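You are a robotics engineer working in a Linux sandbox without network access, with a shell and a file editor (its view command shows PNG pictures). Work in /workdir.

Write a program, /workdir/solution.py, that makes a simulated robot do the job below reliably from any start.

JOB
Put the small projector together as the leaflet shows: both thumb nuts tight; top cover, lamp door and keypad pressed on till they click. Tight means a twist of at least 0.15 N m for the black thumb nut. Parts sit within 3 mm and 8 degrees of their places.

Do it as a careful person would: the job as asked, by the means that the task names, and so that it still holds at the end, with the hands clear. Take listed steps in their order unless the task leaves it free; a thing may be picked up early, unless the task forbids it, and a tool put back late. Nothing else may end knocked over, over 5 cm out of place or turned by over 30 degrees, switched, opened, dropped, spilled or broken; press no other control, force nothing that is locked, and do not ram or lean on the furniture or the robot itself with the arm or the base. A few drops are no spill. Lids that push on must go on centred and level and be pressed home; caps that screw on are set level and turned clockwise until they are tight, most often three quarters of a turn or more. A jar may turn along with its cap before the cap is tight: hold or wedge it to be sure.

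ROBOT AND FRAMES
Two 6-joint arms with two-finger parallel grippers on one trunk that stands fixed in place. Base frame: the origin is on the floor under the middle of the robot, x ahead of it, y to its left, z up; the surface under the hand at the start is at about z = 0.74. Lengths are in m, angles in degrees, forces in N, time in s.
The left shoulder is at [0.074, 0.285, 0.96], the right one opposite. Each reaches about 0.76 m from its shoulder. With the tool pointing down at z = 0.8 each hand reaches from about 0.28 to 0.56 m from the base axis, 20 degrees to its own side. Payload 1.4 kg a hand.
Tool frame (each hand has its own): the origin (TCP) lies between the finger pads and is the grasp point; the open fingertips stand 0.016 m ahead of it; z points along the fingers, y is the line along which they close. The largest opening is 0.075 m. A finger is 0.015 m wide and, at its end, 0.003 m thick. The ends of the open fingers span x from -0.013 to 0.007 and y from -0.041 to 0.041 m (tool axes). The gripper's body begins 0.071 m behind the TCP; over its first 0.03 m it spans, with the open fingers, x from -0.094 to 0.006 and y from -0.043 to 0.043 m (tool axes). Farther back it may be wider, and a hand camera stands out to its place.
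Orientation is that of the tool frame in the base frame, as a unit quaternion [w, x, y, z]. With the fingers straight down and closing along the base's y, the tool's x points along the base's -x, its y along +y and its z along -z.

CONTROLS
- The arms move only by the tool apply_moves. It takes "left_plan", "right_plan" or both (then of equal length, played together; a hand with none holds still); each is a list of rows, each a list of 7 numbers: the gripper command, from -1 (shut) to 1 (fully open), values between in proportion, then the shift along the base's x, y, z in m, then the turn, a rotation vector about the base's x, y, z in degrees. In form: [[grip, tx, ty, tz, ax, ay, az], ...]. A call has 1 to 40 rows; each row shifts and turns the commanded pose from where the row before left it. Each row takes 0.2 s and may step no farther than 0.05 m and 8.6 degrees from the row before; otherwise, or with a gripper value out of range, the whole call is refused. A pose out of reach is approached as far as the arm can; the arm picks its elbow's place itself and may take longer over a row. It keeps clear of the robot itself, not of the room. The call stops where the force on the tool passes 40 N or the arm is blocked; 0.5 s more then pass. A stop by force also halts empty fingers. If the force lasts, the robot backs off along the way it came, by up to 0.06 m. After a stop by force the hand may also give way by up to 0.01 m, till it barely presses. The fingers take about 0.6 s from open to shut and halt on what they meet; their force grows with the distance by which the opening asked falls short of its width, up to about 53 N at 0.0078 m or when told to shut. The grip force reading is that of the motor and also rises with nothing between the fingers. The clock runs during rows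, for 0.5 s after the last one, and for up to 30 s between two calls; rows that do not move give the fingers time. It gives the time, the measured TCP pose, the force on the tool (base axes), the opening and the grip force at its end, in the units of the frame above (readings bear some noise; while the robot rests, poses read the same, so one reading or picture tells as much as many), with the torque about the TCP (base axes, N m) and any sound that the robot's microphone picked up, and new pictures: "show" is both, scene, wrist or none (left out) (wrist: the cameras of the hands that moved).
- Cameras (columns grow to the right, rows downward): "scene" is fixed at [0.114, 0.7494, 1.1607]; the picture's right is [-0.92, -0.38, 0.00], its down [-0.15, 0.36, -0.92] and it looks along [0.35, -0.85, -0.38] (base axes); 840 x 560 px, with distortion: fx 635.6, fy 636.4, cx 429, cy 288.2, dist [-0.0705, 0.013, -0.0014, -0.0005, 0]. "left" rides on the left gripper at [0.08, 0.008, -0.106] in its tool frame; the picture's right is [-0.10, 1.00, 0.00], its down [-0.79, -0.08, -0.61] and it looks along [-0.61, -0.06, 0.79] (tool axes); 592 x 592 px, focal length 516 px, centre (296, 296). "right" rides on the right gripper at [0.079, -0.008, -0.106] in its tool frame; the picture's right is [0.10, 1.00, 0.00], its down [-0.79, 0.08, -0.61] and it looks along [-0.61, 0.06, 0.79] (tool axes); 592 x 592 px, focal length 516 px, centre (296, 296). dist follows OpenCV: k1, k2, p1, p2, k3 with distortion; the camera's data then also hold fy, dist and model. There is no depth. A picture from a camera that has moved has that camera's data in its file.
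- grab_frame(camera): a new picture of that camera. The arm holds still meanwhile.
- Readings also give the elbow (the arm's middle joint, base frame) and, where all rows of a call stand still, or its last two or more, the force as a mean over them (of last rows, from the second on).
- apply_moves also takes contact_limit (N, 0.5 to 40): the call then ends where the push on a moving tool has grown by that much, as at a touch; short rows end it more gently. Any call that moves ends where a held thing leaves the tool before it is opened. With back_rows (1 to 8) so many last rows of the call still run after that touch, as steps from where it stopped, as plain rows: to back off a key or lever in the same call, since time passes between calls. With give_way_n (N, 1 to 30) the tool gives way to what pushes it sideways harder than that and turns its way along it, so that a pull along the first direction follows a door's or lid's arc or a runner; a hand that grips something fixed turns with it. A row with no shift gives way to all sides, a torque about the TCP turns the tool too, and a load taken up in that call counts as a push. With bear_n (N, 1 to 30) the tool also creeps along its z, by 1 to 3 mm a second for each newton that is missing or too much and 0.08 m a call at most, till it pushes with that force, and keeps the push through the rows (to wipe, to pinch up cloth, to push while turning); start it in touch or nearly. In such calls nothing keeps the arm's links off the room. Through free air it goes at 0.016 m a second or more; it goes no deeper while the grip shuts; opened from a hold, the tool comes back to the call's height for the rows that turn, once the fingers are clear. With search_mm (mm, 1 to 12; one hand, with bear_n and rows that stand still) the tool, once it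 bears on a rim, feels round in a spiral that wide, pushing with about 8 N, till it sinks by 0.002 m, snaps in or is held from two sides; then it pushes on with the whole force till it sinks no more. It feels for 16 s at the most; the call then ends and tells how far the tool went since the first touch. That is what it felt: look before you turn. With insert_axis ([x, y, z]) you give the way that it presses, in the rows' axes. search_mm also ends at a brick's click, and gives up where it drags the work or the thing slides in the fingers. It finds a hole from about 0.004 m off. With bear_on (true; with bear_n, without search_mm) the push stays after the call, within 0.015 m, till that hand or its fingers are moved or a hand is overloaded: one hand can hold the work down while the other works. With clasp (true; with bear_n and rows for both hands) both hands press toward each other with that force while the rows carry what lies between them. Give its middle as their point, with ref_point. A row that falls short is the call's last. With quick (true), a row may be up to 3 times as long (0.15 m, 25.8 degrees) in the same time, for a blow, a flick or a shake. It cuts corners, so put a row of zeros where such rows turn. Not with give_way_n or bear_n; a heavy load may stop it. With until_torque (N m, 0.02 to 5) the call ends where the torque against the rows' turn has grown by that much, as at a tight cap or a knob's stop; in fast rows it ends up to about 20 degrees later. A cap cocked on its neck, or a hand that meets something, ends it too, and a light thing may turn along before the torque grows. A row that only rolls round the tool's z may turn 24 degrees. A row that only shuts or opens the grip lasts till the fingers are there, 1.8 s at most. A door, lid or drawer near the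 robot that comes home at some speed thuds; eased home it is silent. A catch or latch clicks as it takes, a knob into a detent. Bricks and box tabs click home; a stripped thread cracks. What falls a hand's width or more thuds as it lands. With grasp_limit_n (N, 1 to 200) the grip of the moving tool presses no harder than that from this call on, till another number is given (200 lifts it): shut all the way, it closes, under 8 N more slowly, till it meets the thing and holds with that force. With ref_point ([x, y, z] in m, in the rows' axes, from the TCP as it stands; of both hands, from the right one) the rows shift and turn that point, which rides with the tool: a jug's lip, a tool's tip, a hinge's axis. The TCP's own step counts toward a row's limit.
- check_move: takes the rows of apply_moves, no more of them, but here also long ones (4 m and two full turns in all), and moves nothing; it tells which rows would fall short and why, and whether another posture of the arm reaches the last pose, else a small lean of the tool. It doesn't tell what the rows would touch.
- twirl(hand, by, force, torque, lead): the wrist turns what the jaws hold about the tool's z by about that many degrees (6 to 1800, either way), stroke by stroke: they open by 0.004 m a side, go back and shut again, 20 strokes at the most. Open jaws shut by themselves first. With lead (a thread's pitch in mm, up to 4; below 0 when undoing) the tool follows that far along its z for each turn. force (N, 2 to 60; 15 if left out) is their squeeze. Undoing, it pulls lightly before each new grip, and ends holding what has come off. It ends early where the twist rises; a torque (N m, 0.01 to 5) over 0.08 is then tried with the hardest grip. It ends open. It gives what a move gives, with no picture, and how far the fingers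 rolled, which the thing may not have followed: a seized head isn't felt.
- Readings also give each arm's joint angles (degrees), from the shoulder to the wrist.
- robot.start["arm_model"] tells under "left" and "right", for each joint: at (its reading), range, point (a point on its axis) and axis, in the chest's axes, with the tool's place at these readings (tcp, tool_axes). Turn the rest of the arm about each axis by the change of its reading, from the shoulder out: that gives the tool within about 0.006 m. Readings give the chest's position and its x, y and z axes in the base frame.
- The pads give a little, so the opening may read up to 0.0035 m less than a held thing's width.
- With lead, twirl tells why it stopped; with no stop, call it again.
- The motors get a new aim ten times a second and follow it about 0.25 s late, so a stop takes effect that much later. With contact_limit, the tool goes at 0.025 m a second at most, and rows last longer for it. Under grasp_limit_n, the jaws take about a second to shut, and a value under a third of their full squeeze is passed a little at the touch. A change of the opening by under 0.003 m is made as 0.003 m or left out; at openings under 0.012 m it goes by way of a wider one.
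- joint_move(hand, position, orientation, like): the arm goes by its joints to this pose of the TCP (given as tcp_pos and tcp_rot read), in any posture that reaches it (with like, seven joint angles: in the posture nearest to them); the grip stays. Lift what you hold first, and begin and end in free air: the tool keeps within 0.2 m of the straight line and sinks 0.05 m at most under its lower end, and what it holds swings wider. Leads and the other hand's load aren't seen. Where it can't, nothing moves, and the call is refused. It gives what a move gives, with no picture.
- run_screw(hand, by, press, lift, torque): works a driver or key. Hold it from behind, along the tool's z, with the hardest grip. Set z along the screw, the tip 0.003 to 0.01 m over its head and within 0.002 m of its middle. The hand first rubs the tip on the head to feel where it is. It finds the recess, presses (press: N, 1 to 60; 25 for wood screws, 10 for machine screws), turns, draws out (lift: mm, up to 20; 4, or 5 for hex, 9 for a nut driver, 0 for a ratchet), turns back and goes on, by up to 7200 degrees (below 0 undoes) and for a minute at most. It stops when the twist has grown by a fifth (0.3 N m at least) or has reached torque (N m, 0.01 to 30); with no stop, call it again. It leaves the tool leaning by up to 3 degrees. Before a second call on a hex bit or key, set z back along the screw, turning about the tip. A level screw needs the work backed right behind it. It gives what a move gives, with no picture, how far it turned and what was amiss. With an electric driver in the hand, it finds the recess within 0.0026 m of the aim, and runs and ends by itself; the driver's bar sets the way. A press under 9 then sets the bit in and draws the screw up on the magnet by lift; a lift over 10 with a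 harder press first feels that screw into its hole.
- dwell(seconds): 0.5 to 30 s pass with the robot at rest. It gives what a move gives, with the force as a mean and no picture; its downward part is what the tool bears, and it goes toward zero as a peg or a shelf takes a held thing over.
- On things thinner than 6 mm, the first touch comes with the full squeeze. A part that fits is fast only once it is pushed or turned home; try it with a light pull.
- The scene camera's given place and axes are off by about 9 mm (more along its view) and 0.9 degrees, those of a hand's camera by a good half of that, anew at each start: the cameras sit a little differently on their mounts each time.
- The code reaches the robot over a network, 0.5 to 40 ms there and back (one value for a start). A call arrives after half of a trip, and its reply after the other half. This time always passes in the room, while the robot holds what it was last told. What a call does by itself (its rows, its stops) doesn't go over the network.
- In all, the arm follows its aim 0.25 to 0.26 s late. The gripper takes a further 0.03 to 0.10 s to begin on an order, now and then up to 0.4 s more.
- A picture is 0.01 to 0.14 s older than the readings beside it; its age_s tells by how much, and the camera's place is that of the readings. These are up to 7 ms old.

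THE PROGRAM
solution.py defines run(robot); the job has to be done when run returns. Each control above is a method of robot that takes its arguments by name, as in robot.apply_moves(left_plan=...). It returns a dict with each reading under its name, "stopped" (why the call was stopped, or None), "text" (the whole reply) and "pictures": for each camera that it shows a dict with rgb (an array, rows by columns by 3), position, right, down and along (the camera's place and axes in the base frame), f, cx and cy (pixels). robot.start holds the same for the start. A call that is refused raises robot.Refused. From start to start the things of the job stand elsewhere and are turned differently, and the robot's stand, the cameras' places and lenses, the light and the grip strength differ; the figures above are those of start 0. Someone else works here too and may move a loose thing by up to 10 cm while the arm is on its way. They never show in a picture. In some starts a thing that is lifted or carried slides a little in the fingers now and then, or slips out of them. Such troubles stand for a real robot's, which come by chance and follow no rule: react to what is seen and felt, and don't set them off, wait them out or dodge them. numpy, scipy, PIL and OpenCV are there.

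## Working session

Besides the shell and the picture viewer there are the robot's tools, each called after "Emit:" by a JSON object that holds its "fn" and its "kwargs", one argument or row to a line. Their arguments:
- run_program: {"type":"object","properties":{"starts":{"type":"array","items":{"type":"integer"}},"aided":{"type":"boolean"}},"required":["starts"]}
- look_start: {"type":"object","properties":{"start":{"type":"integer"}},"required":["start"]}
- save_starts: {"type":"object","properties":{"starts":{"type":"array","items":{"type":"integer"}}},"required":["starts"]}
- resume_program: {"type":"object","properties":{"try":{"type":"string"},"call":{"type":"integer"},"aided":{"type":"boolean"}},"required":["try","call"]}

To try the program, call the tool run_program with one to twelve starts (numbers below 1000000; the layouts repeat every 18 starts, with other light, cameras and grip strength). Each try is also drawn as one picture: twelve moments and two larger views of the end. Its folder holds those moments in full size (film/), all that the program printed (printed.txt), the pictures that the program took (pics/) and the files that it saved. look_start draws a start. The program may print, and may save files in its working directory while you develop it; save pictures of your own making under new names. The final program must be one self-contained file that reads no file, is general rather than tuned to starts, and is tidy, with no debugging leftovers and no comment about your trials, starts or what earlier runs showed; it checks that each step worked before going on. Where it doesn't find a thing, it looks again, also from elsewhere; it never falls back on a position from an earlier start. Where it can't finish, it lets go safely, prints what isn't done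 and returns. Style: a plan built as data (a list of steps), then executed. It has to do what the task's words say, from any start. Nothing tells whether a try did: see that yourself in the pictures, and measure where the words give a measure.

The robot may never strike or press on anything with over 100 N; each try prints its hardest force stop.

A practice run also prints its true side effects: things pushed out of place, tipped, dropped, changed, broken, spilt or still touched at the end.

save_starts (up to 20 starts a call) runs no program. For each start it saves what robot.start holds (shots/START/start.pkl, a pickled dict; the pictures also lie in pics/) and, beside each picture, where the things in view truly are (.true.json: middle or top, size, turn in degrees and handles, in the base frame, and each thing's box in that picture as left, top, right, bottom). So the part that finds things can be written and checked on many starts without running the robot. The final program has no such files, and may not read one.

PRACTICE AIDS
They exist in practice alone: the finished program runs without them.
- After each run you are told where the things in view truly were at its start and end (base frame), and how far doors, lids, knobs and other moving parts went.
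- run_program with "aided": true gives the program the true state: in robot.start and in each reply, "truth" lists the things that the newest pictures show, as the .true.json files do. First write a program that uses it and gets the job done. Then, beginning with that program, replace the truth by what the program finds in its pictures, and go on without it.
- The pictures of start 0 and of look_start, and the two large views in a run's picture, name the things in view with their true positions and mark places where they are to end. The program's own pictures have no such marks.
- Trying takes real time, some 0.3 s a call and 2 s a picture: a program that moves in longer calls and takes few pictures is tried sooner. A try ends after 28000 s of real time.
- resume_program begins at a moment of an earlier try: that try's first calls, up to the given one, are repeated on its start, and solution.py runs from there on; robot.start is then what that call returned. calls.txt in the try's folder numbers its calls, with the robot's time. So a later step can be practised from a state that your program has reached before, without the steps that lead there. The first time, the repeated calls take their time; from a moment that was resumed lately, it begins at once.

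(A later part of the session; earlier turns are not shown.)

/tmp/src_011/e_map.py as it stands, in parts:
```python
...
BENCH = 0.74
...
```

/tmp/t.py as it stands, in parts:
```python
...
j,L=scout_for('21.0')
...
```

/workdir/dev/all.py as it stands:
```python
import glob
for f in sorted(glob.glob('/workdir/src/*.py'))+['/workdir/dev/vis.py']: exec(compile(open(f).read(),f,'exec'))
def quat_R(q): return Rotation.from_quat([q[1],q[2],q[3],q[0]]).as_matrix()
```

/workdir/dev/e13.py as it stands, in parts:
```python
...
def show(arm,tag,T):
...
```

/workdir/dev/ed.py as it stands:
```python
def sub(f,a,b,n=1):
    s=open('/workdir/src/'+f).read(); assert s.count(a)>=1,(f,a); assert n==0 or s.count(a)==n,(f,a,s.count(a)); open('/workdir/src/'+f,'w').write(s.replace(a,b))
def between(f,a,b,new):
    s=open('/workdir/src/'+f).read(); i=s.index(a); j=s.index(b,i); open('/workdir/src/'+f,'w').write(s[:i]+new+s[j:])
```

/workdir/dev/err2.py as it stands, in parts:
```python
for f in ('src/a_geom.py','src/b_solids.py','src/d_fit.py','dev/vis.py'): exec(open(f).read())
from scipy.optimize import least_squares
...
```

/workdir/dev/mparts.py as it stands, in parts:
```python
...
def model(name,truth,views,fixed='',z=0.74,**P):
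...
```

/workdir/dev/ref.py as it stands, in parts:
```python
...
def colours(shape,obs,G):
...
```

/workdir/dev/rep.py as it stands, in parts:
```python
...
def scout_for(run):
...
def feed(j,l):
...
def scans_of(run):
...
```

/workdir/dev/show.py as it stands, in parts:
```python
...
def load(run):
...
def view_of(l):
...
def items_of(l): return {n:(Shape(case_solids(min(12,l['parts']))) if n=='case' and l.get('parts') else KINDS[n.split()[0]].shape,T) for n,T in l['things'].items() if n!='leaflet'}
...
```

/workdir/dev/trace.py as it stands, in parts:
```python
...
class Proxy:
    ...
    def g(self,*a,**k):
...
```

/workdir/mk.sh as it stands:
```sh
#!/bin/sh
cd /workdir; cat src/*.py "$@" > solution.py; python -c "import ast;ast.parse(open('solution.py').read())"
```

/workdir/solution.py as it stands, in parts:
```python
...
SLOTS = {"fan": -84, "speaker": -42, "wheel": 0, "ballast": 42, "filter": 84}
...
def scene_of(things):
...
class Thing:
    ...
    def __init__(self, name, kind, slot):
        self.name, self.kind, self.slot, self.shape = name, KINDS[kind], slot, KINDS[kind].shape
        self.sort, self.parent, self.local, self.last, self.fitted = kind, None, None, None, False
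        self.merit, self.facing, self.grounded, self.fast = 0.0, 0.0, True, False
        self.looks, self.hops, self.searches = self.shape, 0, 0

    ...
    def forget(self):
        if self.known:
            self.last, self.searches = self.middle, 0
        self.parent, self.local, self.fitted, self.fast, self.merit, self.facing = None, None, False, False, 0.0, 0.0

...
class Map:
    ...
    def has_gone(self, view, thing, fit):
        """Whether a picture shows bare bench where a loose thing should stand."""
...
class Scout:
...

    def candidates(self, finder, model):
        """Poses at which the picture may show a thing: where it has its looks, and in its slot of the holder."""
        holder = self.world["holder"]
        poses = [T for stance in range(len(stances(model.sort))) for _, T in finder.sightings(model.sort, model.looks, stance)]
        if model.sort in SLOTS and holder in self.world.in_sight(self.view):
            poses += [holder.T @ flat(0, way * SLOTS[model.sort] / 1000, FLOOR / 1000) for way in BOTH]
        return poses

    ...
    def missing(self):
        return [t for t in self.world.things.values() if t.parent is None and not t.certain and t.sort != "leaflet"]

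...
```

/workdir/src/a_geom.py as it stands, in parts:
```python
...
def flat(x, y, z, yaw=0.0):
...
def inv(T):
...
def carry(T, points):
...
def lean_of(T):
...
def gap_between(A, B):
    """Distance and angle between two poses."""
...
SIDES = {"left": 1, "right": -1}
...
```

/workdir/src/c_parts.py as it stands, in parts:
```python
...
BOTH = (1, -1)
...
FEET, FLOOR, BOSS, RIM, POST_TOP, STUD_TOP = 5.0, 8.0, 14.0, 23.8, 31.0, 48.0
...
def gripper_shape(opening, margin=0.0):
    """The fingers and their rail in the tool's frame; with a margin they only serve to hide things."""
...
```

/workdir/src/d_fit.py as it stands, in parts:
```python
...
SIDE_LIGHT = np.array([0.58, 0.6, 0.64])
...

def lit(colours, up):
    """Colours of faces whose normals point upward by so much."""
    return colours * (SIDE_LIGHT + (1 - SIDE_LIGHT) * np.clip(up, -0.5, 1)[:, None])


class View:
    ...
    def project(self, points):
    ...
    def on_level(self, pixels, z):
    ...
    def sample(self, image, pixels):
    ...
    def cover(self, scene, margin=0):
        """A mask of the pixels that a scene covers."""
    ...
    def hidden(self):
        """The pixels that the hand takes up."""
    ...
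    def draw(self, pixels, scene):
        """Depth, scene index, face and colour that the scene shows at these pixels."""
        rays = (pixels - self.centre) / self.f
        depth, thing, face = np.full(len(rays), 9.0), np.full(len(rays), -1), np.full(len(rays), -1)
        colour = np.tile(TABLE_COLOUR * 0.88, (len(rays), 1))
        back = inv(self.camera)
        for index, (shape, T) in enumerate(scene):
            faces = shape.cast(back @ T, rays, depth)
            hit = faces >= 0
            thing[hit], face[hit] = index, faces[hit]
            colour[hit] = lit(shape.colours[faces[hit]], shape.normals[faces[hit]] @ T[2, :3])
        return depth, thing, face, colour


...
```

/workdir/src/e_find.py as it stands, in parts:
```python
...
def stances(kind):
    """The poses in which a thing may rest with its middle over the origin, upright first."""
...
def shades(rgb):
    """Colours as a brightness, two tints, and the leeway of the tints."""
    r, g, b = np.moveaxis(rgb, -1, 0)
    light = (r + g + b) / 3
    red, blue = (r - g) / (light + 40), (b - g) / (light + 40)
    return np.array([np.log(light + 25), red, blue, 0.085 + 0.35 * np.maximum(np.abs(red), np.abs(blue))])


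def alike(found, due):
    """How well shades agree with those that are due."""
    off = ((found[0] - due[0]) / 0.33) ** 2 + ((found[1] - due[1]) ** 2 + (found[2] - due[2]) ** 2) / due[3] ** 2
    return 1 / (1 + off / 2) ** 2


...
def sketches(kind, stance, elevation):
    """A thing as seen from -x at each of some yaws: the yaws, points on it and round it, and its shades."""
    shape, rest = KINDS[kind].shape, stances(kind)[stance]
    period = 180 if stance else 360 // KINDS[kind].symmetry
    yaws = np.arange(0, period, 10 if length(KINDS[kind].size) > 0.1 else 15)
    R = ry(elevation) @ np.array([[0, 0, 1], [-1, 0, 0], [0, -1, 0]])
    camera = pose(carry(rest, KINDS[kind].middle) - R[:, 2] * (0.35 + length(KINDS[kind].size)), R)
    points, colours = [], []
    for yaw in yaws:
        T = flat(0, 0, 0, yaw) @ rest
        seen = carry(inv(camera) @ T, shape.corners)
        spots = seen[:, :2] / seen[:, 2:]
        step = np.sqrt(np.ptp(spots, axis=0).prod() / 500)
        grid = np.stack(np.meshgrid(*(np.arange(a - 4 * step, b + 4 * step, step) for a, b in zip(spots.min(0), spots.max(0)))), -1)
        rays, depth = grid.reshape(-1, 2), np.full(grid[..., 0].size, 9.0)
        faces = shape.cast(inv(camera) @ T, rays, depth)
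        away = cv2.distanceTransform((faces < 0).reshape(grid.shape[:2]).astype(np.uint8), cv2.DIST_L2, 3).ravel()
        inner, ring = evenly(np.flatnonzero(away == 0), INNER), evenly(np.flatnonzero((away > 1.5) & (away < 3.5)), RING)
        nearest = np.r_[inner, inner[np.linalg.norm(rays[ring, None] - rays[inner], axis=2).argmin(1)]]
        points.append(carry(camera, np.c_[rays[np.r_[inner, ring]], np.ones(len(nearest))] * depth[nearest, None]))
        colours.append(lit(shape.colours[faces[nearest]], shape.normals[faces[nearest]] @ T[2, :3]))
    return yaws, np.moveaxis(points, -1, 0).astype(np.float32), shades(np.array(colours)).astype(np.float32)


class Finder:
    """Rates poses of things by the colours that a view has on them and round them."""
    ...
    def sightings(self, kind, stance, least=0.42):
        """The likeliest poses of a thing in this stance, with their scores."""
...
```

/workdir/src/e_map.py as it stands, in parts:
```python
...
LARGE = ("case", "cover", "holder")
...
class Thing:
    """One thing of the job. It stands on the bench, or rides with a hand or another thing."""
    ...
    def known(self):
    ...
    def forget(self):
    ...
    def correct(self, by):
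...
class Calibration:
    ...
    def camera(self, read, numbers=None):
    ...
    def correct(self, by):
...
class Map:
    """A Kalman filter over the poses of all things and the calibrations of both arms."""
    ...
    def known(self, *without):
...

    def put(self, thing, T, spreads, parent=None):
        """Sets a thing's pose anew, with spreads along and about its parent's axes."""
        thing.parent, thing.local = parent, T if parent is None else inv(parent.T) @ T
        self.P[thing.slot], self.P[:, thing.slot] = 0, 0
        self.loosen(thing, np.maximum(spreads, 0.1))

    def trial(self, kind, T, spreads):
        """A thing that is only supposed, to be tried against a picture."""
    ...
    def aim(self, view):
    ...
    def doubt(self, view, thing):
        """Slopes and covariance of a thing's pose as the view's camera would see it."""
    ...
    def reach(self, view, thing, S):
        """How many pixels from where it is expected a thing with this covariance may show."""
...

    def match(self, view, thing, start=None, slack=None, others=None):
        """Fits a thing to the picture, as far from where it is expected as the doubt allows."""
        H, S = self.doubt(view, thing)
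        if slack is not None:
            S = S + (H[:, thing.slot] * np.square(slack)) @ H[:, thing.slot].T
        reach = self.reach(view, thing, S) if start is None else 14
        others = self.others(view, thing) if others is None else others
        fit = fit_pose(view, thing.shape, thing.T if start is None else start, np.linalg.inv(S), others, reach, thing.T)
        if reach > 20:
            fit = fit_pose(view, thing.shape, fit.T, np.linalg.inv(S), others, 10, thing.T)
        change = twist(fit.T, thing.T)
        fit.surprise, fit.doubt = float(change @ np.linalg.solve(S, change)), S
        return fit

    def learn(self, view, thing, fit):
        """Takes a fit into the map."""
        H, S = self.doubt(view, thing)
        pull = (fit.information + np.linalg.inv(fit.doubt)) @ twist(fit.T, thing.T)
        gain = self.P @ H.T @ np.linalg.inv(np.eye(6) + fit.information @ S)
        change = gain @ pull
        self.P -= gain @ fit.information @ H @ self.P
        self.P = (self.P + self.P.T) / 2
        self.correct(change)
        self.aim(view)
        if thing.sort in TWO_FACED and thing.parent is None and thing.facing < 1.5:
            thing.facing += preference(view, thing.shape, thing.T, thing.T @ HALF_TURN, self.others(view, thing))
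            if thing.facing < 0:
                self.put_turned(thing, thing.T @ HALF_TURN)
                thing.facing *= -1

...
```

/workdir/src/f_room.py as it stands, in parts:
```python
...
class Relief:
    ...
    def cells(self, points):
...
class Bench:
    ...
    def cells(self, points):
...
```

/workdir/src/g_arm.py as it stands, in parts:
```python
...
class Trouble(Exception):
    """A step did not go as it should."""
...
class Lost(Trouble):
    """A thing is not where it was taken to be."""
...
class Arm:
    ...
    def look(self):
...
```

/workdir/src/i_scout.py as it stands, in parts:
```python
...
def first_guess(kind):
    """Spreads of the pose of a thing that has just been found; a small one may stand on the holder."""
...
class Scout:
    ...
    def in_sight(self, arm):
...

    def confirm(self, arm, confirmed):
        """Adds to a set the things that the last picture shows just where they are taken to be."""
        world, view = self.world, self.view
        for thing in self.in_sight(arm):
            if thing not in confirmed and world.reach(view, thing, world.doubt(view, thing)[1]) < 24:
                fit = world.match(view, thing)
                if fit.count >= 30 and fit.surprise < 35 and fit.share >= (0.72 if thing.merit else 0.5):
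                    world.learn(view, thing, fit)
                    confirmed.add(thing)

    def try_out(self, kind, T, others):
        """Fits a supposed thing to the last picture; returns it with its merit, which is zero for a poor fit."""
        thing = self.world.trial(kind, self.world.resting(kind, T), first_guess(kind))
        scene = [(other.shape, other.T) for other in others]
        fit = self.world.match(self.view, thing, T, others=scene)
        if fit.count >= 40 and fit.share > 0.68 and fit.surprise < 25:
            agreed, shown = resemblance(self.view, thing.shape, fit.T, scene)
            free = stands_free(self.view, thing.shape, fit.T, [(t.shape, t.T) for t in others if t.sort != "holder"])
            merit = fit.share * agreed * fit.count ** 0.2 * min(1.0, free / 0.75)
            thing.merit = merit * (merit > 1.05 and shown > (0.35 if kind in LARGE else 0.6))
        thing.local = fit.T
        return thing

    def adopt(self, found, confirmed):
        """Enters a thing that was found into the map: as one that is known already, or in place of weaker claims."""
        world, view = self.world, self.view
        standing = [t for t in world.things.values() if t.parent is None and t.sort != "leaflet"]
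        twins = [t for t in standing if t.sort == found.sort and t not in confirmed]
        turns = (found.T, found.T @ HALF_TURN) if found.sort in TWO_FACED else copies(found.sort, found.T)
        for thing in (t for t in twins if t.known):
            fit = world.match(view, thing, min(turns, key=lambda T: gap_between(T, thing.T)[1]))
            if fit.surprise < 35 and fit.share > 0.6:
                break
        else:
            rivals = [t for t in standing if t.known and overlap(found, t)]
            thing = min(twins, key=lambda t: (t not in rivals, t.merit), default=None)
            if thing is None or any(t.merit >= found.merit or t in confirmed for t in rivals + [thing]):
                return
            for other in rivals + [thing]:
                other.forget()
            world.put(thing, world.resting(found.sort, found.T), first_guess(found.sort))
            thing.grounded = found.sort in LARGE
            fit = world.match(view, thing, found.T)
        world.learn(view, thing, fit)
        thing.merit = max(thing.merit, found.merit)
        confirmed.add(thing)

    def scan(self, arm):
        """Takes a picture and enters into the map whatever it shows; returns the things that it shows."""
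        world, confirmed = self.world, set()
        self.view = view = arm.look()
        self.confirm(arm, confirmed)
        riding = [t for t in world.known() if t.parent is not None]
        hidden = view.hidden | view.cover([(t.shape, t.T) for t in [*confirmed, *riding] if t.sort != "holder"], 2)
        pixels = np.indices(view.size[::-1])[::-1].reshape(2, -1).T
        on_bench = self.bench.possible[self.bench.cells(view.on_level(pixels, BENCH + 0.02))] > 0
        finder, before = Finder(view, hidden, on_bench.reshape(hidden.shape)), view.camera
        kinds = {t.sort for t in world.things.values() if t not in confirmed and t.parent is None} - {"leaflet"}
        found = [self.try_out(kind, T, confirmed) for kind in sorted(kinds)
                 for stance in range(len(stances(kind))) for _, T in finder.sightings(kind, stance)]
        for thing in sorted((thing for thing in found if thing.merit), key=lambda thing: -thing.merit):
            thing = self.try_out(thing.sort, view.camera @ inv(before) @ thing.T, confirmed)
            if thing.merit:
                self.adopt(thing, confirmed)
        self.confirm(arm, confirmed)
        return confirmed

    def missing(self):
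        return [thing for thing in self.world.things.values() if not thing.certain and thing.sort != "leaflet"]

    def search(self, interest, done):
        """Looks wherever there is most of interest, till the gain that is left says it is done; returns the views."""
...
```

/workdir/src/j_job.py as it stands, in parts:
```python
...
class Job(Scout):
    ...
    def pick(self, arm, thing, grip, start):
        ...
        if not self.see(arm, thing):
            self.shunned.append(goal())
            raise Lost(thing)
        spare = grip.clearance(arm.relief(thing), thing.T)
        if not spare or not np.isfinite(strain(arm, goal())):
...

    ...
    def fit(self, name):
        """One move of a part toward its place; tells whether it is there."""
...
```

View /workdir/v/s.jpg

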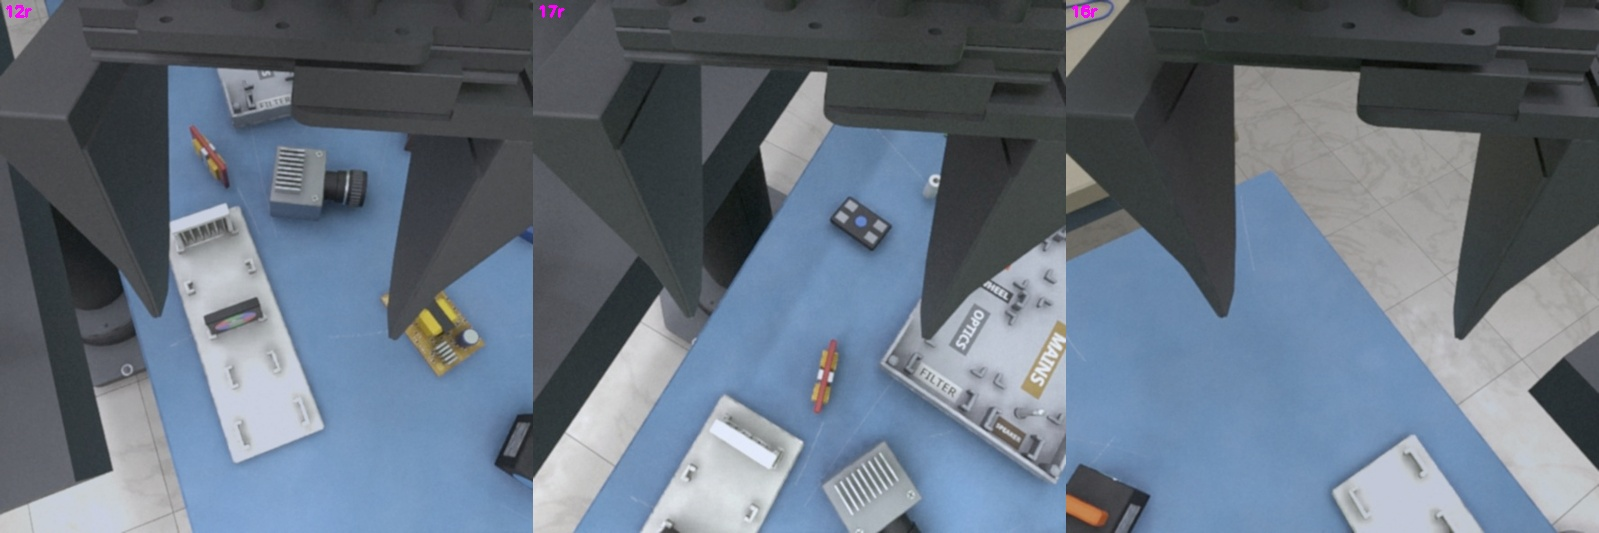

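```bash
cd /workdir && cat > dev/tone.py <<'P'
import sys; A=sys.argv[1:]; sys.argv=['x']
exec(open('/workdir/dev/show.py').read().split("if __name__")[0])
for run in A:
    L=load(run)
    for hand in SIDES:
        D=[];F=[];G=[]
        for l in [l for l in L if l['hand']==hand and not l['held'] and l['parts']<3][:40:2]:
            v=view_of(l); px=np.mgrid[0:592:4,0:470:4].reshape(2,-1).T
            it=[x for n,x in items_of(l).items() if n not in('case',)]
            _,th,face,col=v.draw(px,it); ok=(th>=0)&~v.hidden[px[:,1],px[:,0]]
            D.append(np.c_[col.mean(1),v.rgb[px[:,1],px[:,0]].mean(1)][ok])
            m=v.cover([(gripper_shape(l['opening'],-1.5),l['tool'])]); F.append(np.percentile(v.rgb.mean(2)[m],[10,50,90])); G.append(v.gain)
        if not D: continue
        D=np.vstack(D); print(run,hand,'gain',np.median(G,0).round(2),'fingers',np.median(F,0).round(),' '.join(f'{a}-{b}:{np.median(D[m,0]):.0f}>{np.median(D[m,1]):.0f}' for a,b in((15,28),(28,45),(45,80),(80,130),(130,190),(190,255)) for m in[(D[:,0]>a)&(D[:,0]<=b)] if m.sum()>30))
P
python dev/tone.py 21.0 21.2 21.5 21.10
```

```text
21.0 left gain [0.85 0.88 0.97] fingers [ 32.  40. 120.] 15-28:24>25 28-45:42>54 45-80:46>60 80-130:83>117 130-190:157>157 190-255:215>212
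21.0 right gain [0.83 0.85 0.92] fingers [ 30.  40. 105.] 15-28:20>26 28-45:38>42 45-80:69>69 80-130:116>115 130-190:172>181 190-255:215>191
21.2 left gain [0.94 0.96 1.  ] fingers [ 34.  40. 141.] 15-28:26>17 28-45:42>42 45-80:71>74 80-130:83>73 130-190:130>139 190-255:215>225
21.2 right gain [0.92 0.93 0.99] fingers [31. 40. 95.] 15-28:22>20 28-45:36>32 45-80:74>84 80-130:116>107 130-190:130>122 190-255:215>247
21.5 left gain [1.08 1.05 1.1 ] fingers [ 32.  41. 137.] 15-28:23>27 28-45:38>39 45-80:72>72 80-130:113>112 130-190:157>160 190-255:215>220
21.5 right gain [1.   0.97 1.  ] fingers [33. 40. 46.] 15-28:23>24 28-45:38>35 45-80:70>77 80-130:107>96 130-190:172>172 190-255:215>221
21.10 left gain [0.99 1.   1.07] fingers [ 34.  42. 126.] 15-28:23>24 28-45:39>49 45-80:69>117 80-130:92>116 130-190:157>158 190-255:215>213
21.10 right gain [0.85 0.85 0.91] fingers [ 36.  45. 115.] 15-28:23>25 28-45:38>47 45-80:69>64 80-130:110>105 130-190:172>180 190-255:215>215
```

```bash
cd /workdir && cat >> /tmp/t.py <<'P'
ims=[]
for i in (12,30):
    a=feed(j,L[i]); v=a.look(); T=j.world['holder'].T@flat(0,0,.008); th=j.world.trial(j.world['wheel'],T,first_guess('wheel')); j.view=v; j.confirm(a,set())
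    T=j.world['holder'].T@flat(0,0,.008); th=j.world.trial(j.world['wheel'],T,first_guess('wheel')); f=j.world.match(v,th,T)
    c=v.project(carry(f.T,th.kind.middle))[0].astype(int); g=np.mgrid[-50:50:.25,-50:50:.25].transpose(2,1,0)+c
    d=v.draw(g.reshape(-1,2),[(th.shape,f.T),(j.world['holder'].shape,j.world['holder'].T)])[3].reshape(400,400,3)
    ims+=[v.sample(v.rgb,g),d]
cv2.imwrite('/workdir/v/s.jpg',np.hstack(ims).clip(0,255).astype(np.uint8)[...,::-1])
P
python /tmp/t.py >/dev/null
```

```text
(no output)
```

View /workdir/v/s.jpg

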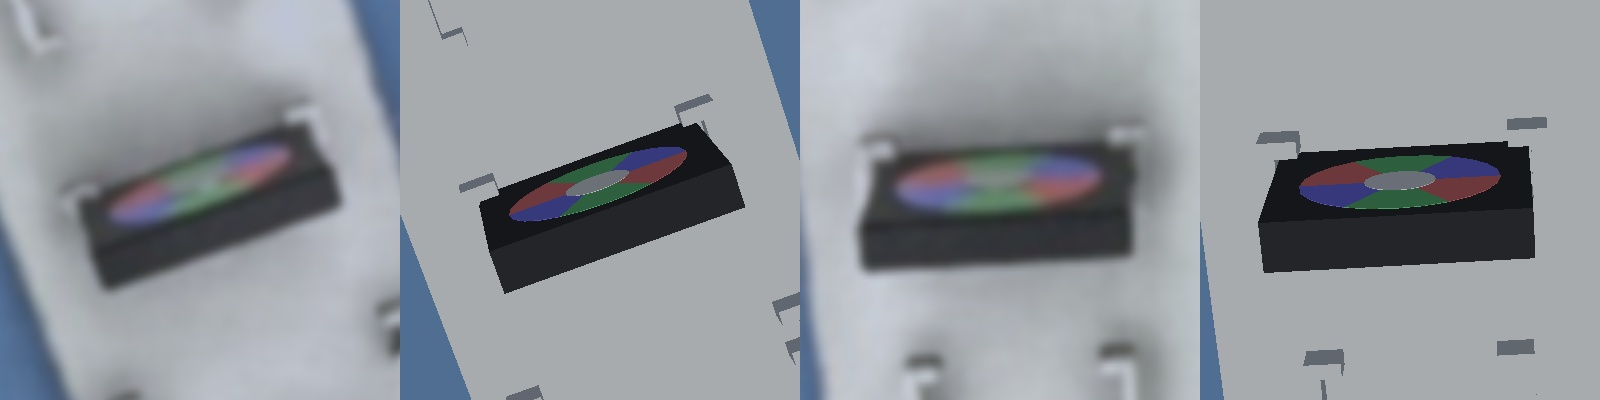

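```bash
cd /workdir && cat > dev/tone.py <<'P'
import sys; A=sys.argv[1:]; sys.argv=['x']
exec(open('/workdir/dev/show.py').read().split("if __name__")[0])
D={}
for run in A:
    L=load(run)
    for l in [l for l in L if not l['held'] and l['parts']<9][:90]:
        v=view_of(l); px=np.mgrid[0:592:3,0:470:3].reshape(2,-1).T
        its={n:x for n,x in items_of(l).items()}; it=list(its.values())
        _,th,face,col=v.draw(px,it); ok=~v.hidden[px[:,1],px[:,0]]
        key=(th*1000+face).reshape(198,-1).astype(np.float32); k=np.ones((3,3),np.uint8); ok&=(cv2.erode(key,k)==cv2.dilate(key,k)).ravel()
        ray=np.c_[(px-v.centre)/v.f,np.ones(len(px))]@v.camera[:3,:3].T; ray/=np.linalg.norm(ray,axis=1)[:,None]
        for i,(n,(sh,T)) in enumerate(its.items()):
            m=ok&(th==i)
            if not m.any(): continue
            N=sh.normals[face[m]]@T[:3,:3].T
            D.setdefault(n.split()[0],[]).append(np.c_[col[m].mean(1),v.rgb[px[m,1],px[m,0]].mean(1),-(N*ray[m]).sum(1),N[:,2]])
for n,d in D.items():
    d=np.vstack(d)
    for a,b in((0,45),(45,100),(100,255)):
        for side in(0,1):
            m=(d[:,0]>a)&(d[:,0]<=b)&((d[:,3]<.5)==side)
            if m.sum()>300: print(f"{n:8s}",'side' if side else 'top ',f'due {np.median(d[m,0]):3.0f}',' '.join(f"{c:.2f}:"+(f"{np.percentile(e[:,1]-e[:,0],20):+4.0f}{np.median(e[:,1]-e[:,0]):+4.0f}{np.percentile(e[:,1]-e[:,0],80):+4.0f} " if len(e)>20 else '      -      ') for c,c2 in((0,.25),(.25,.4),(.4,.6),(.6,1)) for e in[d[m&(d[:,2]>c)&(d[:,2]<=c2)]]))
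P
python dev/tone.py 21.0 21.2 21.5 21.10 | grep -E 'wheel|fan|lamp|nut|speaker|filter|optics|ballast|spacer|cover'
```

```text
optics   top  due  37 0.00:      -       0.25:      -       0.40: -12  -7  -3  0.60:  -9  -1 +10 
optics   side due  32 0.00:      -       0.25:  -9  +4 +23  0.40: -12  -6 +11  0.60: -16  -9 +10 
optics   top  due  52 0.00:      -       0.25: -16  -9  +2  0.40: -18 -11 +11  0.60: -18  -5 +12 
optics   side due  74 0.00:  -5  +3  +9  0.25: -16  -3 +10  0.40:  -7  +0  +6  0.60:  +3 +10 +17 
optics   top  due 123 0.00: -16  -3  +9  0.25: -39 -27 -10  0.40: -44  -9 +20  0.60: -46 -20 +11 
lamp     top  due  38 0.00:      -       0.25:      -       0.40:  -9  -5  -1  0.60:  -5  +2  +9 
lamp     side due  23 0.00:  -4  +1  +2  0.25: -13  -4  +3  0.40:  -2  +1  +3  0.60:  -3  -0  +1 
lamp     top  due  89 0.00:      -       0.25:      -       0.40:  -2  +0  +3  0.60:  -3  +8 +22 
lamp     side due  70 0.00: +13 +27 +35  0.25:  -8  +9 +23  0.40:  -9  +9 +24  0.60:  -3  +9 +21 
speaker  side due  23 0.00:      -       0.25:  -3  +0  +3  0.40:  -1  +1  +3  0.60:  -5  -3  +0 
speaker  top  due  76 0.00:      -       0.25:      -       0.40:  +0  +4  +7  0.60: -11  +0  +5 
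speaker  side due  46 0.00:      -       0.25:  -4  +4 +15  0.40:  -5  -3  -1  0.60: -13  -8  -4 
filter   side due  84 0.00:+110+118+124  0.25: -11 +55+130  0.40: -21 +15 +47  0.60: -37 -20 +18 
filter   top  due 215 0.00:      -       0.25:      -       0.40: -91 -88 -43  0.60: -88 -43 -19 
filter   side due 130 0.00:  +8 +28 +31  0.25: -11  -1 +40  0.40:  +2 +41 +56  0.60:  -0 +17 +33 
nut      top  due  39 0.00:      -       0.25:      -       0.40:  -6  -4  -2  0.60:  -8  +2 +14 
cover    top  due 215 0.00: +28 +35 +39  0.25: +19 +21 +25  0.40:  -7  +0  +5  0.60:  -6  +1  +8 
cover    side due 130 0.00: -24 +12 +19  0.25: -36  -3 +13  0.40: -27  +0 +13  0.60: -64 -22  -4 
fan      top  due  33 0.00:      -       0.25: -25 -21 -16  0.40: -12  -7  +2  0.60: -12  -3  +7 
fan      side due  20 0.00:  -9  +8 +30  0.25: -12  -1 +10  0.40: -11  -1  +7  0.60: -11  -2  +4 
wheel    top  due  38 0.00:      -       0.25:      -       0.40:  +1  +2  +4  0.60: -12  -7  +3 
wheel    side due  23 0.00: +13 +18 +41  0.25:  -2  +4 +20  0.40:  -3  +2  +5  0.60: -13  -8  -2 
wheel    side due  76 0.00: +41 +55 +58  0.25: -31 -25 +16  0.40: -20  -8  -1  0.60: -43 -20 -12 
wheel    side due 113 0.00:      -       0.25: -51 -47  -1  0.40: -74 -19 -14  0.60: -84 -18 -13 
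ballast  top  due  83 0.00:      -       0.25:      -       0.40:  +4  +7 +16  0.60: -28 -13 +22 
ballast  side due  50 0.00:  -3  +5 +19  0.25:  -8  +4 +11  0.40: -22  -8  +7  0.60: -15 -10  -2 
ballast  top  due 111 0.00:      -       0.25:      -       0.40: -16 +18 +39  0.60: -49 -28  -6 
```

```bash
cd /workdir && python - <<'P'
exec(open('dev/ed.py').read())
sub('d_fit.py','''def lit(colours, up):
    """Colours of faces whose normals point upward by so much."""
    return colours * (SIDE_LIGHT + (1 - SIDE_LIGHT) * np.clip(up, -0.5, 1)[:, None])
''','''def lit(shape, T, faces, rays, camera):
    """Colours of the faces that a camera's rays meet: brighter the more they face up, and glossy at a glancing look."""
    normals, ways = shape.normals[faces] @ T[:3, :3].T, np.c_[rays, np.ones(len(rays))] @ camera[:3, :3].T
    gloss = 70 * (1 - np.abs(np.sum(normals * ways, 1)) / np.linalg.norm(ways, axis=1)) ** 5
    return shape.colours[faces] * (SIDE_LIGHT + (1 - SIDE_LIGHT) * np.clip(normals[:, 2:], -0.5, 1)) + gloss[:, None]
''')
sub('d_fit.py','lit(shape.colours[faces[hit]], shape.normals[faces[hit]] @ T[2, :3])','lit(shape, T, faces[hit], rays[hit], self.camera)')
sub('e_find.py','lit(shape.colours[faces[nearest]], shape.normals[faces[nearest]] @ T[2, :3])','lit(shape, T, faces[nearest], rays[nearest], camera)')
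sub('e_find.py','np.log(light + 25)','np.log(light + 40)')
sub('e_find.py','/ 0.33) ** 2','/ 0.3) ** 2')
between('i_scout.py','    def candidates(','    def adopt(','''    def slots_for(self, kind):
        """The poses at which the holder, whichever way round it stands, would have a part of this kind."""
        holder = self.world["holder"]
        if kind not in SLOTS or holder not in self.world.in_sight(self.view):
            return []
        return [holder.T @ flat(0, way * SLOTS[kind] / 1000, FLOOR / 1000) for way in BOTH]

    def candidates(self, finder, model):
        """Poses at which the last picture may show a thing."""
        seen = [T for stance in range(len(stances(model.sort))) for _, T in finder.sightings(model.sort, model.looks, stance)]
        return seen + self.slots_for(model.sort)

''')
sub('i_scout.py','''min(1.0, free / 0.75)
''','''min(1.0, free / 0.75)
            merit *= 1.4 if any(gap_between(fit.T, slot)[0] < 0.004 for slot in self.slots_for(model.sort)) else 1.0
''')
P
grep -n "lit(" dev/*.py | head; (python dev/rep.py 21.0 21.2 21.5 21.10 > /tmp/r1.txt 2>&1 &  python dev/det3.py 1 3 6 8 9 13 14 16 > /tmp/r2.txt 2>&1; wait); cat /tmp/r1.txt /tmp/r2.txt
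```

```text
dev/cr.py:7:        k,*b=a.split(','); l=shot(k); v=View(l['pic'],camT(l['pic']))
dev/det1.py:2:exec(open('/workdir/dev/sv.py').read().split("if __name__=='__main__' and")[0])
dev/det2.py:1:exec(open('/workdir/dev/sv.py').read().split("if __name__=='__main__' and")[0])
dev/det3.py:2:exec(open('/workdir/dev/sv.py').read().split("if __name__=='__main__' and")[0])
dev/det3.py:21:        c=[T for n,T in j.truth.items() if n.split()[0]==t.sort]
dev/det4.py:2:exec(open('/workdir/dev/det3.py').read().split("if sys.argv[0]")[0])
dev/det4.py:3:names=sys.argv[1].split(','); ims=[]; lab=[]
dev/det5.py:2:exec(open('/workdir/dev/det3.py').read().split("if sys.argv[0]")[0])
dev/dry.py:2:exec(open('dev/lay.py').read().split("if __name__")[0])
dev/e7.py:20:        if 'case' in tr: print('    TRUE',[(k,twist(inv(tr['case'])@T,SEAT[n])) for k,T in tr.items() if k.split()[0]==n.split()[0]],'case',tr['case'][:2,3]*1000,round(yaw_of(tr['case'])))
21.0 views 32 complete at 12 146s [] [('filter', [269, -274, 748], 0), ('spacer 2', [237, -281, 754], 90)]
21.2 views 11 complete at 8 46s [] []
21.5 views 21 complete at 10 86s [] [('cover', [603, 240, 740], 0), ('optics', [667, 5, 740], 1), ('fan', [527, -421, 741], 0), ('lamp', [628, -433, 740], 0), ('ballast', [412, -488, 740], 0), ('speaker', [685, -154, 740], 0), ('door', [401, 391, 740], 0)]
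21.10 views 14 complete at 10 69s [] []
1 cpu 64 missing ['cover', 'fan', 'filter'] shift [6. 5.] 0.9 facing [0.11, 0.0, 0.36] | lamp [ 1. -2. -0.] y0 lean0
3 cpu 60 missing [] shift [10.  3.] 0.1 facing [0.56, 0.47, 1.19] | cover [0. 3. 0.] y-0 lean0; ballast [-1. -3.  0.] y0 lean0; blower [ 1. -3. -0.] y-0 lean0; mains [ 2. -2. -0.] y-1 lean0; video [ 0.  3. -0.] y-0 lean0
6 cpu 52 missing [] shift [11.  3.] 0.0 facing [1.7, 1.64, 1.43] | fan [ 21. -13.   8.] y-70 lean90
8 cpu 53 missing ['fan'] shift [ 3. -7.] -1.2 facing [0.03, 1.89, 1.29] | fan [ 0. -1.  0.] y180 lean0; ballast [ 2. -3. -0.] y-1 lean0; mains [ 1. -3.  0.] y-1 lean0
9 cpu 58 missing ['wheel', 'fan', 'filter'] shift [-8. -0.] -0.5 facing [0.0, 1.51, 0.96] | fan [-0.  0.  0.] y-180 lean0; ballast [-2.  0.  3.] y1 lean8
13 cpu 55 missing [] shift [-2.  2.] 0.4 facing [0.55, 0.91, 1.05] | blower [ 0. -3.  0.] y-0 lean0
14 cpu 46 missing ['lamp'] shift [-2. 13.] 1.0 facing [0.33, 0.8, 0.86] | blower [ 1. -2. -0.] y1 lean0
16 cpu 43 missing [] shift [12.  0.] -0.5 facing [1.65, 0.61, 0.28] | speaker [-1. -2.  0.] y0 lean0
```

```bash
cd /workdir && cat > /tmp/t.py <<'P'
import sys; A=sys.argv[1:]; sys.argv=['x']
exec(open('/workdir/dev/rep.py').read())
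j,L=scout_for(A[0])
_f=Thing.forget
def f(t):
    if t.known: print('   forget',t.name,(t.T[:3,3]*1000).round(),'%.2f'%t.merit, sys._getframe(1).f_code.co_name)
    _f(t)
Thing.forget=f
_p=Map.put
def p(w,t,T,*a):
    if t.slot.stop!=len(w.P): print('   put',t.name,(T[:3,3]*1000).round(),round(lean_of(T)))
    _p(w,t,T,*a)
Map.put=p
for i in scans_of(A[0]):
    c=j.scan(feed(j,L[i])); print(i,' '.join(f'{t.name}:{t.merit:.1f}' for t in c),j.world.eyes[L[i]['hand']].numbers[:12].round(1))
P
(python /tmp/t.py 21.0 > /tmp/r1.txt & python /tmp/t.py 21.5 > /tmp/r2.txt; wait); grep -A2 -B1 forget /tmp/r1.txt | cut -c1-170; echo; grep -v put /tmp/r2.txt | cut -c1-200
```

```text
6 nut 1:1.6 spacer 1:1.8 [ 0.2  0.3  0.1  3.1  1.1 -0.5  0.5  3.5  0.1  0.6 -0.3 -0.5]
   forget filter [498. 104. 739.] 1.23 adopt
   put cover [440. 194. 740.] 0
   put door [265. 294. 740.] 0
--
29 blower:2.6 [-0.9  0.3  0.4  2.6  0.8 -0.5  0.2  5.5  1.7 -1.8 -0.6 -0.3]
   forget spacer 2 [304.  -6. 741.] 1.71 adopt
   put spacer 2 [ 236. -283.  754.] 90
30 optics:1.9 lamp:2.1 wheel:1.2 mains:1.7 spacer 2:1.8 holder:2.3 [-0.7  0.3  0.5  2.6  0.8 -0.5  0.2  5.7  1.5 -1.8 -0.6 -0.3]

0 wheel:1.9 mains:1.6 speaker:1.5 filter:2.1 blower:2.5 holder:2.3 nut 1:1.5 [ 0.4  1.1  0.9  1.6  2.5 -0.5  0.   0.2  0.5 -0.6 -0.1 -0. ]
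1 optics:2.0 video:1.7 cover:2.5 speaker:1.8 [ 0.6  1.4  0.7  2.1  2.9 -0.4  0.6  0.5  1.   0.1 -0.1 -0. ]
2 ballast:1.8 fan:2.0 blower:2.5 holder:2.3 lamp:2.1 [-0.2  0.1  1.5  2.7  2.5  0.4  0.4  2.2  3.1 -1.4 -0.5 -0.3]
3 optics:2.0 cover:2.5 speaker:1.8 [-0.2  0.1  1.4  2.8  2.4  0.2  0.4  2.3  2.9 -1.6 -0.6 -0.3]
4 video:1.7 cover:2.5 nut 2:1.6 keypad:1.9 spacer 1:1.8 door:2.6 [-0.   0.7  0.7  2.8  2.5  0.6  0.4  1.7  2.8 -1.1 -0.5 -0.5]
5 nut 1:1.5 optics:2.0 wheel:1.9 mains:1.6 speaker:1.8 filter:2.1 blower:2.5 case:2.6 holder:2.3 lamp:2.1 [-1.5  0.4  1.1  2.5  2.6  0.6  0.4  0.2  5.7 -1.5 -0.5 -0.3]
6 lamp:2.1 [-1.4  0.7  0.9  2.6  2.6  0.7  0.3  0.1  5.5 -0.6 -0.5 -0.3]
7 optics:2.0 case:2.6 cover:2.7 [ 1.4  0.9 -0.   1.9  1.2 -0.   0.1  2.1 -3.3  1.8  0.1  0. ]
8 video:1.7 cover:2.7 keypad:1.9 spacer 1:1.8 door:2.6 [ 1.4  0.8 -0.4  2.4  1.3 -0.   0.   4.7 -2.   1.   0.   0.1]
9 optics:2.0 cover:2.7 case:2.6 [ 1.4  1.  -0.5  2.5  1.3  0.   0.3  4.5 -1.8  0.8  0.1 -0.1]
10 nut 1:1.5 optics:2.0 video:1.7 cover:2.7 mains:1.6 speaker:1.8 case:2.6 blower:2.5 holder:2.3 spacer 2:1.8 lamp:2.1 [ 1.3  1.1 -0.6  2.3  1.6  0.2  0.4  3.7 -0.9  2.2 -0.1 -0.1]
11 cover:2.7 [ 1.7  0.7 -0.4  2.8  1.6  0.8  0.6  5.1 -0.1  2.3 -0.  -0.3]
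12 optics:2.0 cover:2.7 case:2.6 speaker:1.8 [ 1.7  0.8 -0.5  2.9  1.6  0.8  0.5  5.2 -0.2  1.7 -0.  -0.3]
13 nut 1:1.5 ballast:1.8 fan:2.0 wheel:1.9 speaker:1.8 filter:2.1 case:2.6 blower:2.5 holder:2.3 lamp:2.1 [ 2.   0.3 -0.2  3.   1.6  0.8  0.8  7.5  0.6  0.2 -0.  -0.3]
14 optics:2.0 case:2.6 speaker:1.8 lamp:2.1 [-0.5  0.8  0.9  2.5  2.7  0.7  0.2 -3.3  3.3  1.1 -0.3 -0.3]
15 ballast:1.8 fan:2.0 wheel:1.9 blower:2.5 holder:2.3 lamp:2.1 [-0.6  0.7  1.   2.6  2.7  0.7  0.2 -3.6  3.6  1.5 -0.4 -0.3]
16 optics:2.0 case:2.6 speaker:1.8 [-0.4  0.7  1.   2.6  2.8  0.8  0.3 -3.   3.5  1.7 -0.3 -0.3]
17 optics:2.0 case:2.6 speaker:1.8 [-0.5  0.6  1.1  2.6  2.8  0.7  0.3 -2.9  3.5  2.8 -0.4 -0.3]
18 speaker:1.8 lamp:2.1 [-0.6  0.7  1.2  2.5  2.8  0.7  0.3 -3.   3.6  3.  -0.3 -0.3]
19 ballast:1.8 fan:2.0 lamp:2.1 [-0.6  0.7  1.1  2.7  2.8  0.6  0.2 -3.1  3.7  2.9 -0.3 -0.3]
20 video:1.7 fan:2.0 nut 2:1.6 wheel:1.9 mains:1.6 filter:2.1 case:2.6 blower:2.5 holder:2.3 spacer 2:1.8 [-0.7  0.7  1.2  2.7  2.8  0.6  0.1 -3.2  3.6  4.  -0.4 -0.3]
```

```bash
cd /workdir && python - <<'P'
exec(open('dev/ed.py').read())
sub('e_map.py','self.looks, self.hops, self.searches = self.shape, 0, 0','self.looks, self.hops, self.searches, self.sightings = self.shape, 0, 0, 0')
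sub('e_map.py','self.last, self.searches = self.middle, 0','self.last, self.searches, self.sightings = self.middle, 0, 0')
sub('e_map.py','''        self.correct(change)
        self.aim(view)
        if thing.sort in TWO''','''        self.correct(change)
        self.aim(view)
        thing.sightings += 1
        if thing.sort in TWO''')
between('i_scout.py','    def confirm(','    def try_out(','''    def confirm(self, arm, confirmed):
        """Adds to a set the things that the last picture shows just where they are taken to be."""
        world, view = self.world, self.view
        for thing in self.in_sight(arm):
            if thing not in confirmed and thing.known and world.is_sharp(view, thing):
                fit = world.match(view, thing)
                if fit.count >= 30 and fit.surprise < 35 and fit.share >= (0.72 if thing.merit else 0.5):
                    world.learn(view, thing, fit)
                    confirmed.add(thing)
                elif world.has_gone(view, thing, fit):
                    thing.forget()

''')
sub('e_map.py','''    def match(self''','''    def is_sharp(self, view, thing):
        """Whether it is known to within a few pixels where a thing shows."""
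        return self.reach(view, thing, self.doubt(view, thing)[1]) < 24

    def match(self''')
between('i_scout.py','    def scan(','    def missing(','''    def scan(self, arm):
        """Takes a picture and enters into the map whatever it shows; returns the things that it is taken to show."""
        world, confirmed = self.world, set()
        self.view = view = arm.look()
        self.confirm(arm, confirmed)
        settled = {t for t in world.known() if t.parent is not None or t.sightings > 1 and world.is_sharp(view, t)} - confirmed
        models = {t.sort: t for t in world.things.values() if t not in confirmed | settled and t.parent is None and t.sort != "leaflet"}
        sure = confirmed | settled.intersection(world.in_sight(view))
        hidden = view.hidden | view.cover(scene_of(t for t in sure if t.sort != "holder"), 2)
        pixels = np.indices(view.size[::-1])[::-1].reshape(2, -1).T
        on_bench = self.bench.possible[self.bench.cells(view.on_level(pixels, BENCH + 0.02))] > 0
        finder = Finder(view, hidden, on_bench.reshape(hidden.shape))
        for large in (True, False):
            before = view.camera
            found = [self.try_out(model, T, sure) for model in models.values()
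                     if (model.sort in LARGE) == large for T in self.candidates(finder, model)]
            for thing in sorted((thing for thing in found if thing.merit), key=lambda thing: -thing.merit):
                thing = self.try_out(thing, view.camera @ inv(before) @ thing.T, sure)
                sure |= self.adopt(thing, sure | settled) if thing.merit else set()
        confirmed |= sure - settled
        self.confirm(arm, confirmed)
        return [thing for thing in confirmed | sure if thing.known]

''')
sub('i_scout.py','''    def adopt(self, found, confirmed):
        """Enters a thing that was found into the map: as one that is known already, or in place of weaker claims."""''','''    def adopt(self, found, confirmed):
        """Enters a find into the map, as a known thing or in place of weaker claims; returns a set of what it is."""''')
sub('i_scout.py','''rivals + [thing]):
                return
''','''rivals + [thing]):
                return set()
''')
sub('i_scout.py','''        thing.merit = max(thing.merit, found.merit)
        confirmed.add(thing)
''','''        thing.merit = max(thing.merit, found.merit)
        return {thing}
''')
sub('j_job.py','''            self.shunned.append(goal())
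            raise Trouble(f"the fingers missed the {thing.kind.title}")
''','''            self.shunned.append(goal())
            raise Lost(thing)
''')
P
(python dev/rep.py 21.0 21.2 21.5 21.10 > /tmp/r1.txt 2>&1 &  python dev/det3.py 1 3 6 8 9 13 14 16 > /tmp/r2.txt 2>&1; wait); cat /tmp/r1.txt /tmp/r2.txt | cut -c1-220
```

```text
21.0 views 32 complete at None 85s ['cover'] [('filter', [509, 103, 740], 0)]
21.2 views 11 complete at 8 38s [] []
21.5 views 21 complete at 10 47s [] [('cover', [603, 240, 740], 0), ('optics', [667, 5, 740], 1), ('fan', [527, -421, 741], 0), ('lamp', [628, -433, 740], 0), ('ballast', [412, -488, 740], 0), ('speaker', [685, -154, 740
21.10 views 14 complete at 10 47s [] []
1 cpu 55 missing ['cover', 'fan', 'filter'] shift [7. 4.] 1.0 facing [0.11, 0.0, 0.36] | 
3 cpu 51 missing [] shift [10.  3.] 0.1 facing [0.56, 0.47, 1.19] | cover [0. 3. 0.] y-0 lean0; ballast [-1. -3.  0.] y0 lean0; blower [ 1. -3. -0.] y-0 lean0; mains [ 2. -2. -0.] y-1 lean0; video [ 0.  3. -0.] y-0 lean0
6 cpu 37 missing [] shift [11.  3.] 0.0 facing [1.7, 1.64, 1.43] | fan [ 21. -13.   8.] y-70 lean90
8 cpu 42 missing ['fan'] shift [ 3. -7.] -1.2 facing [0.03, 1.89, 1.29] | fan [ 0. -1.  0.] y180 lean0; ballast [ 2. -3. -0.] y-1 lean0; mains [ 1. -3.  0.] y-1 lean0
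9 cpu 44 missing ['wheel', 'fan', 'filter'] shift [-8. -0.] -0.5 facing [0.0, 1.51, 0.96] | fan [-0.  0.  0.] y-180 lean0; ballast [-2.  0.  3.] y1 lean8
13 cpu 36 missing [] shift [-2.  2.] 0.4 facing [0.55, 0.91, 1.05] | blower [ 0. -3.  0.] y-0 lean0
14 cpu 42 missing ['lamp'] shift [-2. 13.] 1.0 facing [0.33, 0.8, 0.86] | blower [ 1. -2. -0.] y1 lean0
16 cpu 43 missing [] shift [12.  0.] -0.5 facing [1.65, 0.61, 0.28] | speaker [-1. -2.  0.] y0 lean0
```

```bash
cd /workdir && python - <<'P'
exec(open('dev/ed.py').read())
sub('i_scout.py','''        settled = {t for t in world.known() if t.parent is not None or t.sightings > 1 and world.is_sharp(view, t)} - confirmed
''','''        settled = {t for t in world.known(*confirmed)
                   if t.parent is not None or t.sightings > 1 and t.merit > 1.5 and world.is_sharp(view, t)}
''')
sub('i_scout.py','any(t.merit >= found.merit or t in confirmed for t in rivals + [thing])','any(t.merit * (1.5 if t in confirmed else 1) >= found.merit for t in rivals + [thing])')
sub('i_scout.py','''        models = {t.sort: t for t in world.things.values() if t not in confirmed | settled and t.parent is None and t.sort != "leaflet"}
''','''        models = {t.sort: t for t in world.loose() if t not in settled and not (t in confirmed and t.merit > 1.5)}
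''')
sub('i_scout.py','''[t for t in self.world.things.values() if t.parent is None and not t.certain and t.sort != "leaflet"]''','[thing for thing in self.world.loose() if not thing.certain]')
sub('i_scout.py','''        standing = [t for t in world.things.values() if t.parent is None and t.sort != "leaflet"]
        twins = [t for t in standing if t.sort == found.sort and t not in confirmed]
''','''        twins = [t for t in world.loose() if t.sort == found.sort]
''')
sub('i_scout.py','for thing in (t for t in twins if t.known):','for thing in (t for t in twins if t.known and t not in confirmed):')
sub('i_scout.py','rivals = [t for t in standing if t.known','rivals = [t for t in world.loose() if t.known')
sub('i_scout.py','''                sure |= self.adopt(thing, sure | settled) if thing.merit else set()
''','''                if thing.merit:
                    sure = {t for t in sure | self.adopt(thing, sure | settled) if t.known}
''')
sub('e_map.py','''    def put(self, thing''','''    def loose(self):
        """The things that stand on the bench by themselves, or have yet to be found there."""
        return [t for t in self.things.values() if t.parent is None and t.sort != "leaflet"]

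    def put(self, thing''')
P
sed -n '/def adopt/,/def missing/p' src/i_scout.py;  (python dev/rep.py 21.0 21.2  > /tmp/r1.txt 2>&1 &  python dev/det3.py 3 6 13 16 > /tmp/r2.txt 2>&1; wait); cat /tmp/r1.txt /tmp/r2.txt | cut -c1-220
```

```text
    def adopt(self, found, confirmed):
        """Enters a find into the map, as a known thing or in place of weaker claims; returns a set of what it is."""
        world, view = self.world, self.view
        twins = [t for t in world.loose() if t.sort == found.sort]
        turns = (found.T, found.T @ HALF_TURN) if found.sort in TWO_FACED else copies(found.sort, found.T)
        for thing in (t for t in twins if t.known and t not in confirmed):
            fit = world.match(view, thing, min(turns, key=lambda T: gap_between(T, thing.T)[1]))
            if fit.surprise < 35 and fit.share > 0.6:
                break
        else:
            rivals = [t for t in world.loose() if t.known and overlap(found, t)]
            thing = min(twins, key=lambda t: (t not in rivals, t.merit), default=None)
            if thing is None or any(t.merit * (1.5 if t in confirmed else 1) >= found.merit for t in rivals + [thing]):
                return set()
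            for other in rivals + [thing]:
                other.forget()
            world.put(thing, world.resting(found.sort, found.T), first_guess(found.sort))
            thing.grounded = found.sort in LARGE
            fit = world.match(view, thing, found.T)
        world.learn(view, thing, fit)
        thing.merit = max(thing.merit, found.merit)
        return {thing}

    def scan(self, arm):
        """Takes a picture and enters into the map whatever it shows; returns the things that it is taken to show."""
        world, confirmed = self.world, set()
        self.view = view = arm.look()
        self.confirm(arm, confirmed)
        settled = {t for t in world.known(*confirmed)
                   if t.parent is not None or t.sightings > 1 and t.merit > 1.5 and world.is_sharp(view, t)}
        models = {t.sort: t for t in world.loose() if t not in settled and not (t in confirmed and t.merit > 1.5)}
        sure = confirmed | settled.intersection(world.in_sight(view))
        hidden = view.hidden | view.cover(scene_of(t for t in sure if t.sort != "holder"), 2)
        pixels = np.indices(view.size[::-1])[::-1].reshape(2, -1).T
        on_bench = self.bench.possible[self.bench.cells(view.on_level(pixels, BENCH + 0.02))] > 0
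        finder = Finder(view, hidden, on_bench.reshape(hidden.shape))
        for large in (True, False):
            before = view.camera
            found = [self.try_out(model, T, sure) for model in models.values()
                     if (model.sort in LARGE) == large for T in self.candidates(finder, model)]
            for thing in sorted((thing for thing in found if thing.merit), key=lambda thing: -thing.merit):
                thing = self.try_out(thing, view.camera @ inv(before) @ thing.T, sure)
                if thing.merit:
                    sure = {t for t in sure | self.adopt(thing, sure | settled) if t.known}
        confirmed |= sure - settled
        self.confirm(arm, confirmed)
        return [thing for thing in confirmed | sure if thing.known]

    def missing(self):
21.0 views 32 complete at 12 86s [] [('filter', [269, -274, 748], 0)]
21.2 views 11 complete at 8 42s [] []
3 cpu 57 missing [] shift [10.  3.] 0.1 facing [0.56, 0.47, 1.19] | cover [0. 3. 0.] y-0 lean0; ballast [-1. -3.  0.] y0 lean0; blower [ 1. -3. -0.] y-0 lean0; mains [ 2. -2. -0.] y-1 lean0; video [ 0.  3. -0.] y-0 lean0
6 cpu 41 missing [] shift [11.  3.] 0.0 facing [1.7, 1.64, 1.43] | fan [ 21. -13.   8.] y-70 lean90
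13 cpu 41 missing [] shift [-2.  2.] 0.4 facing [0.55, 0.91, 1.05] | blower [ 0. -3.  0.] y-0 lean0
16 cpu 45 missing [] shift [12.  0.] -0.5 facing [1.65, 0.61, 0.28] | speaker [-1. -2.  0.] y0 lean0
```

```bash
cd /workdir && ./mk.sh dev/trace.py && python -m pyflakes solution.py 2>/dev/null | head; python -c "
import importlib.util as u
s=u.spec_from_file_location('s','solution.py'); m=u.module_from_spec(s); s.loader.exec_module(m); print('ok')"
```

```text
ok
```

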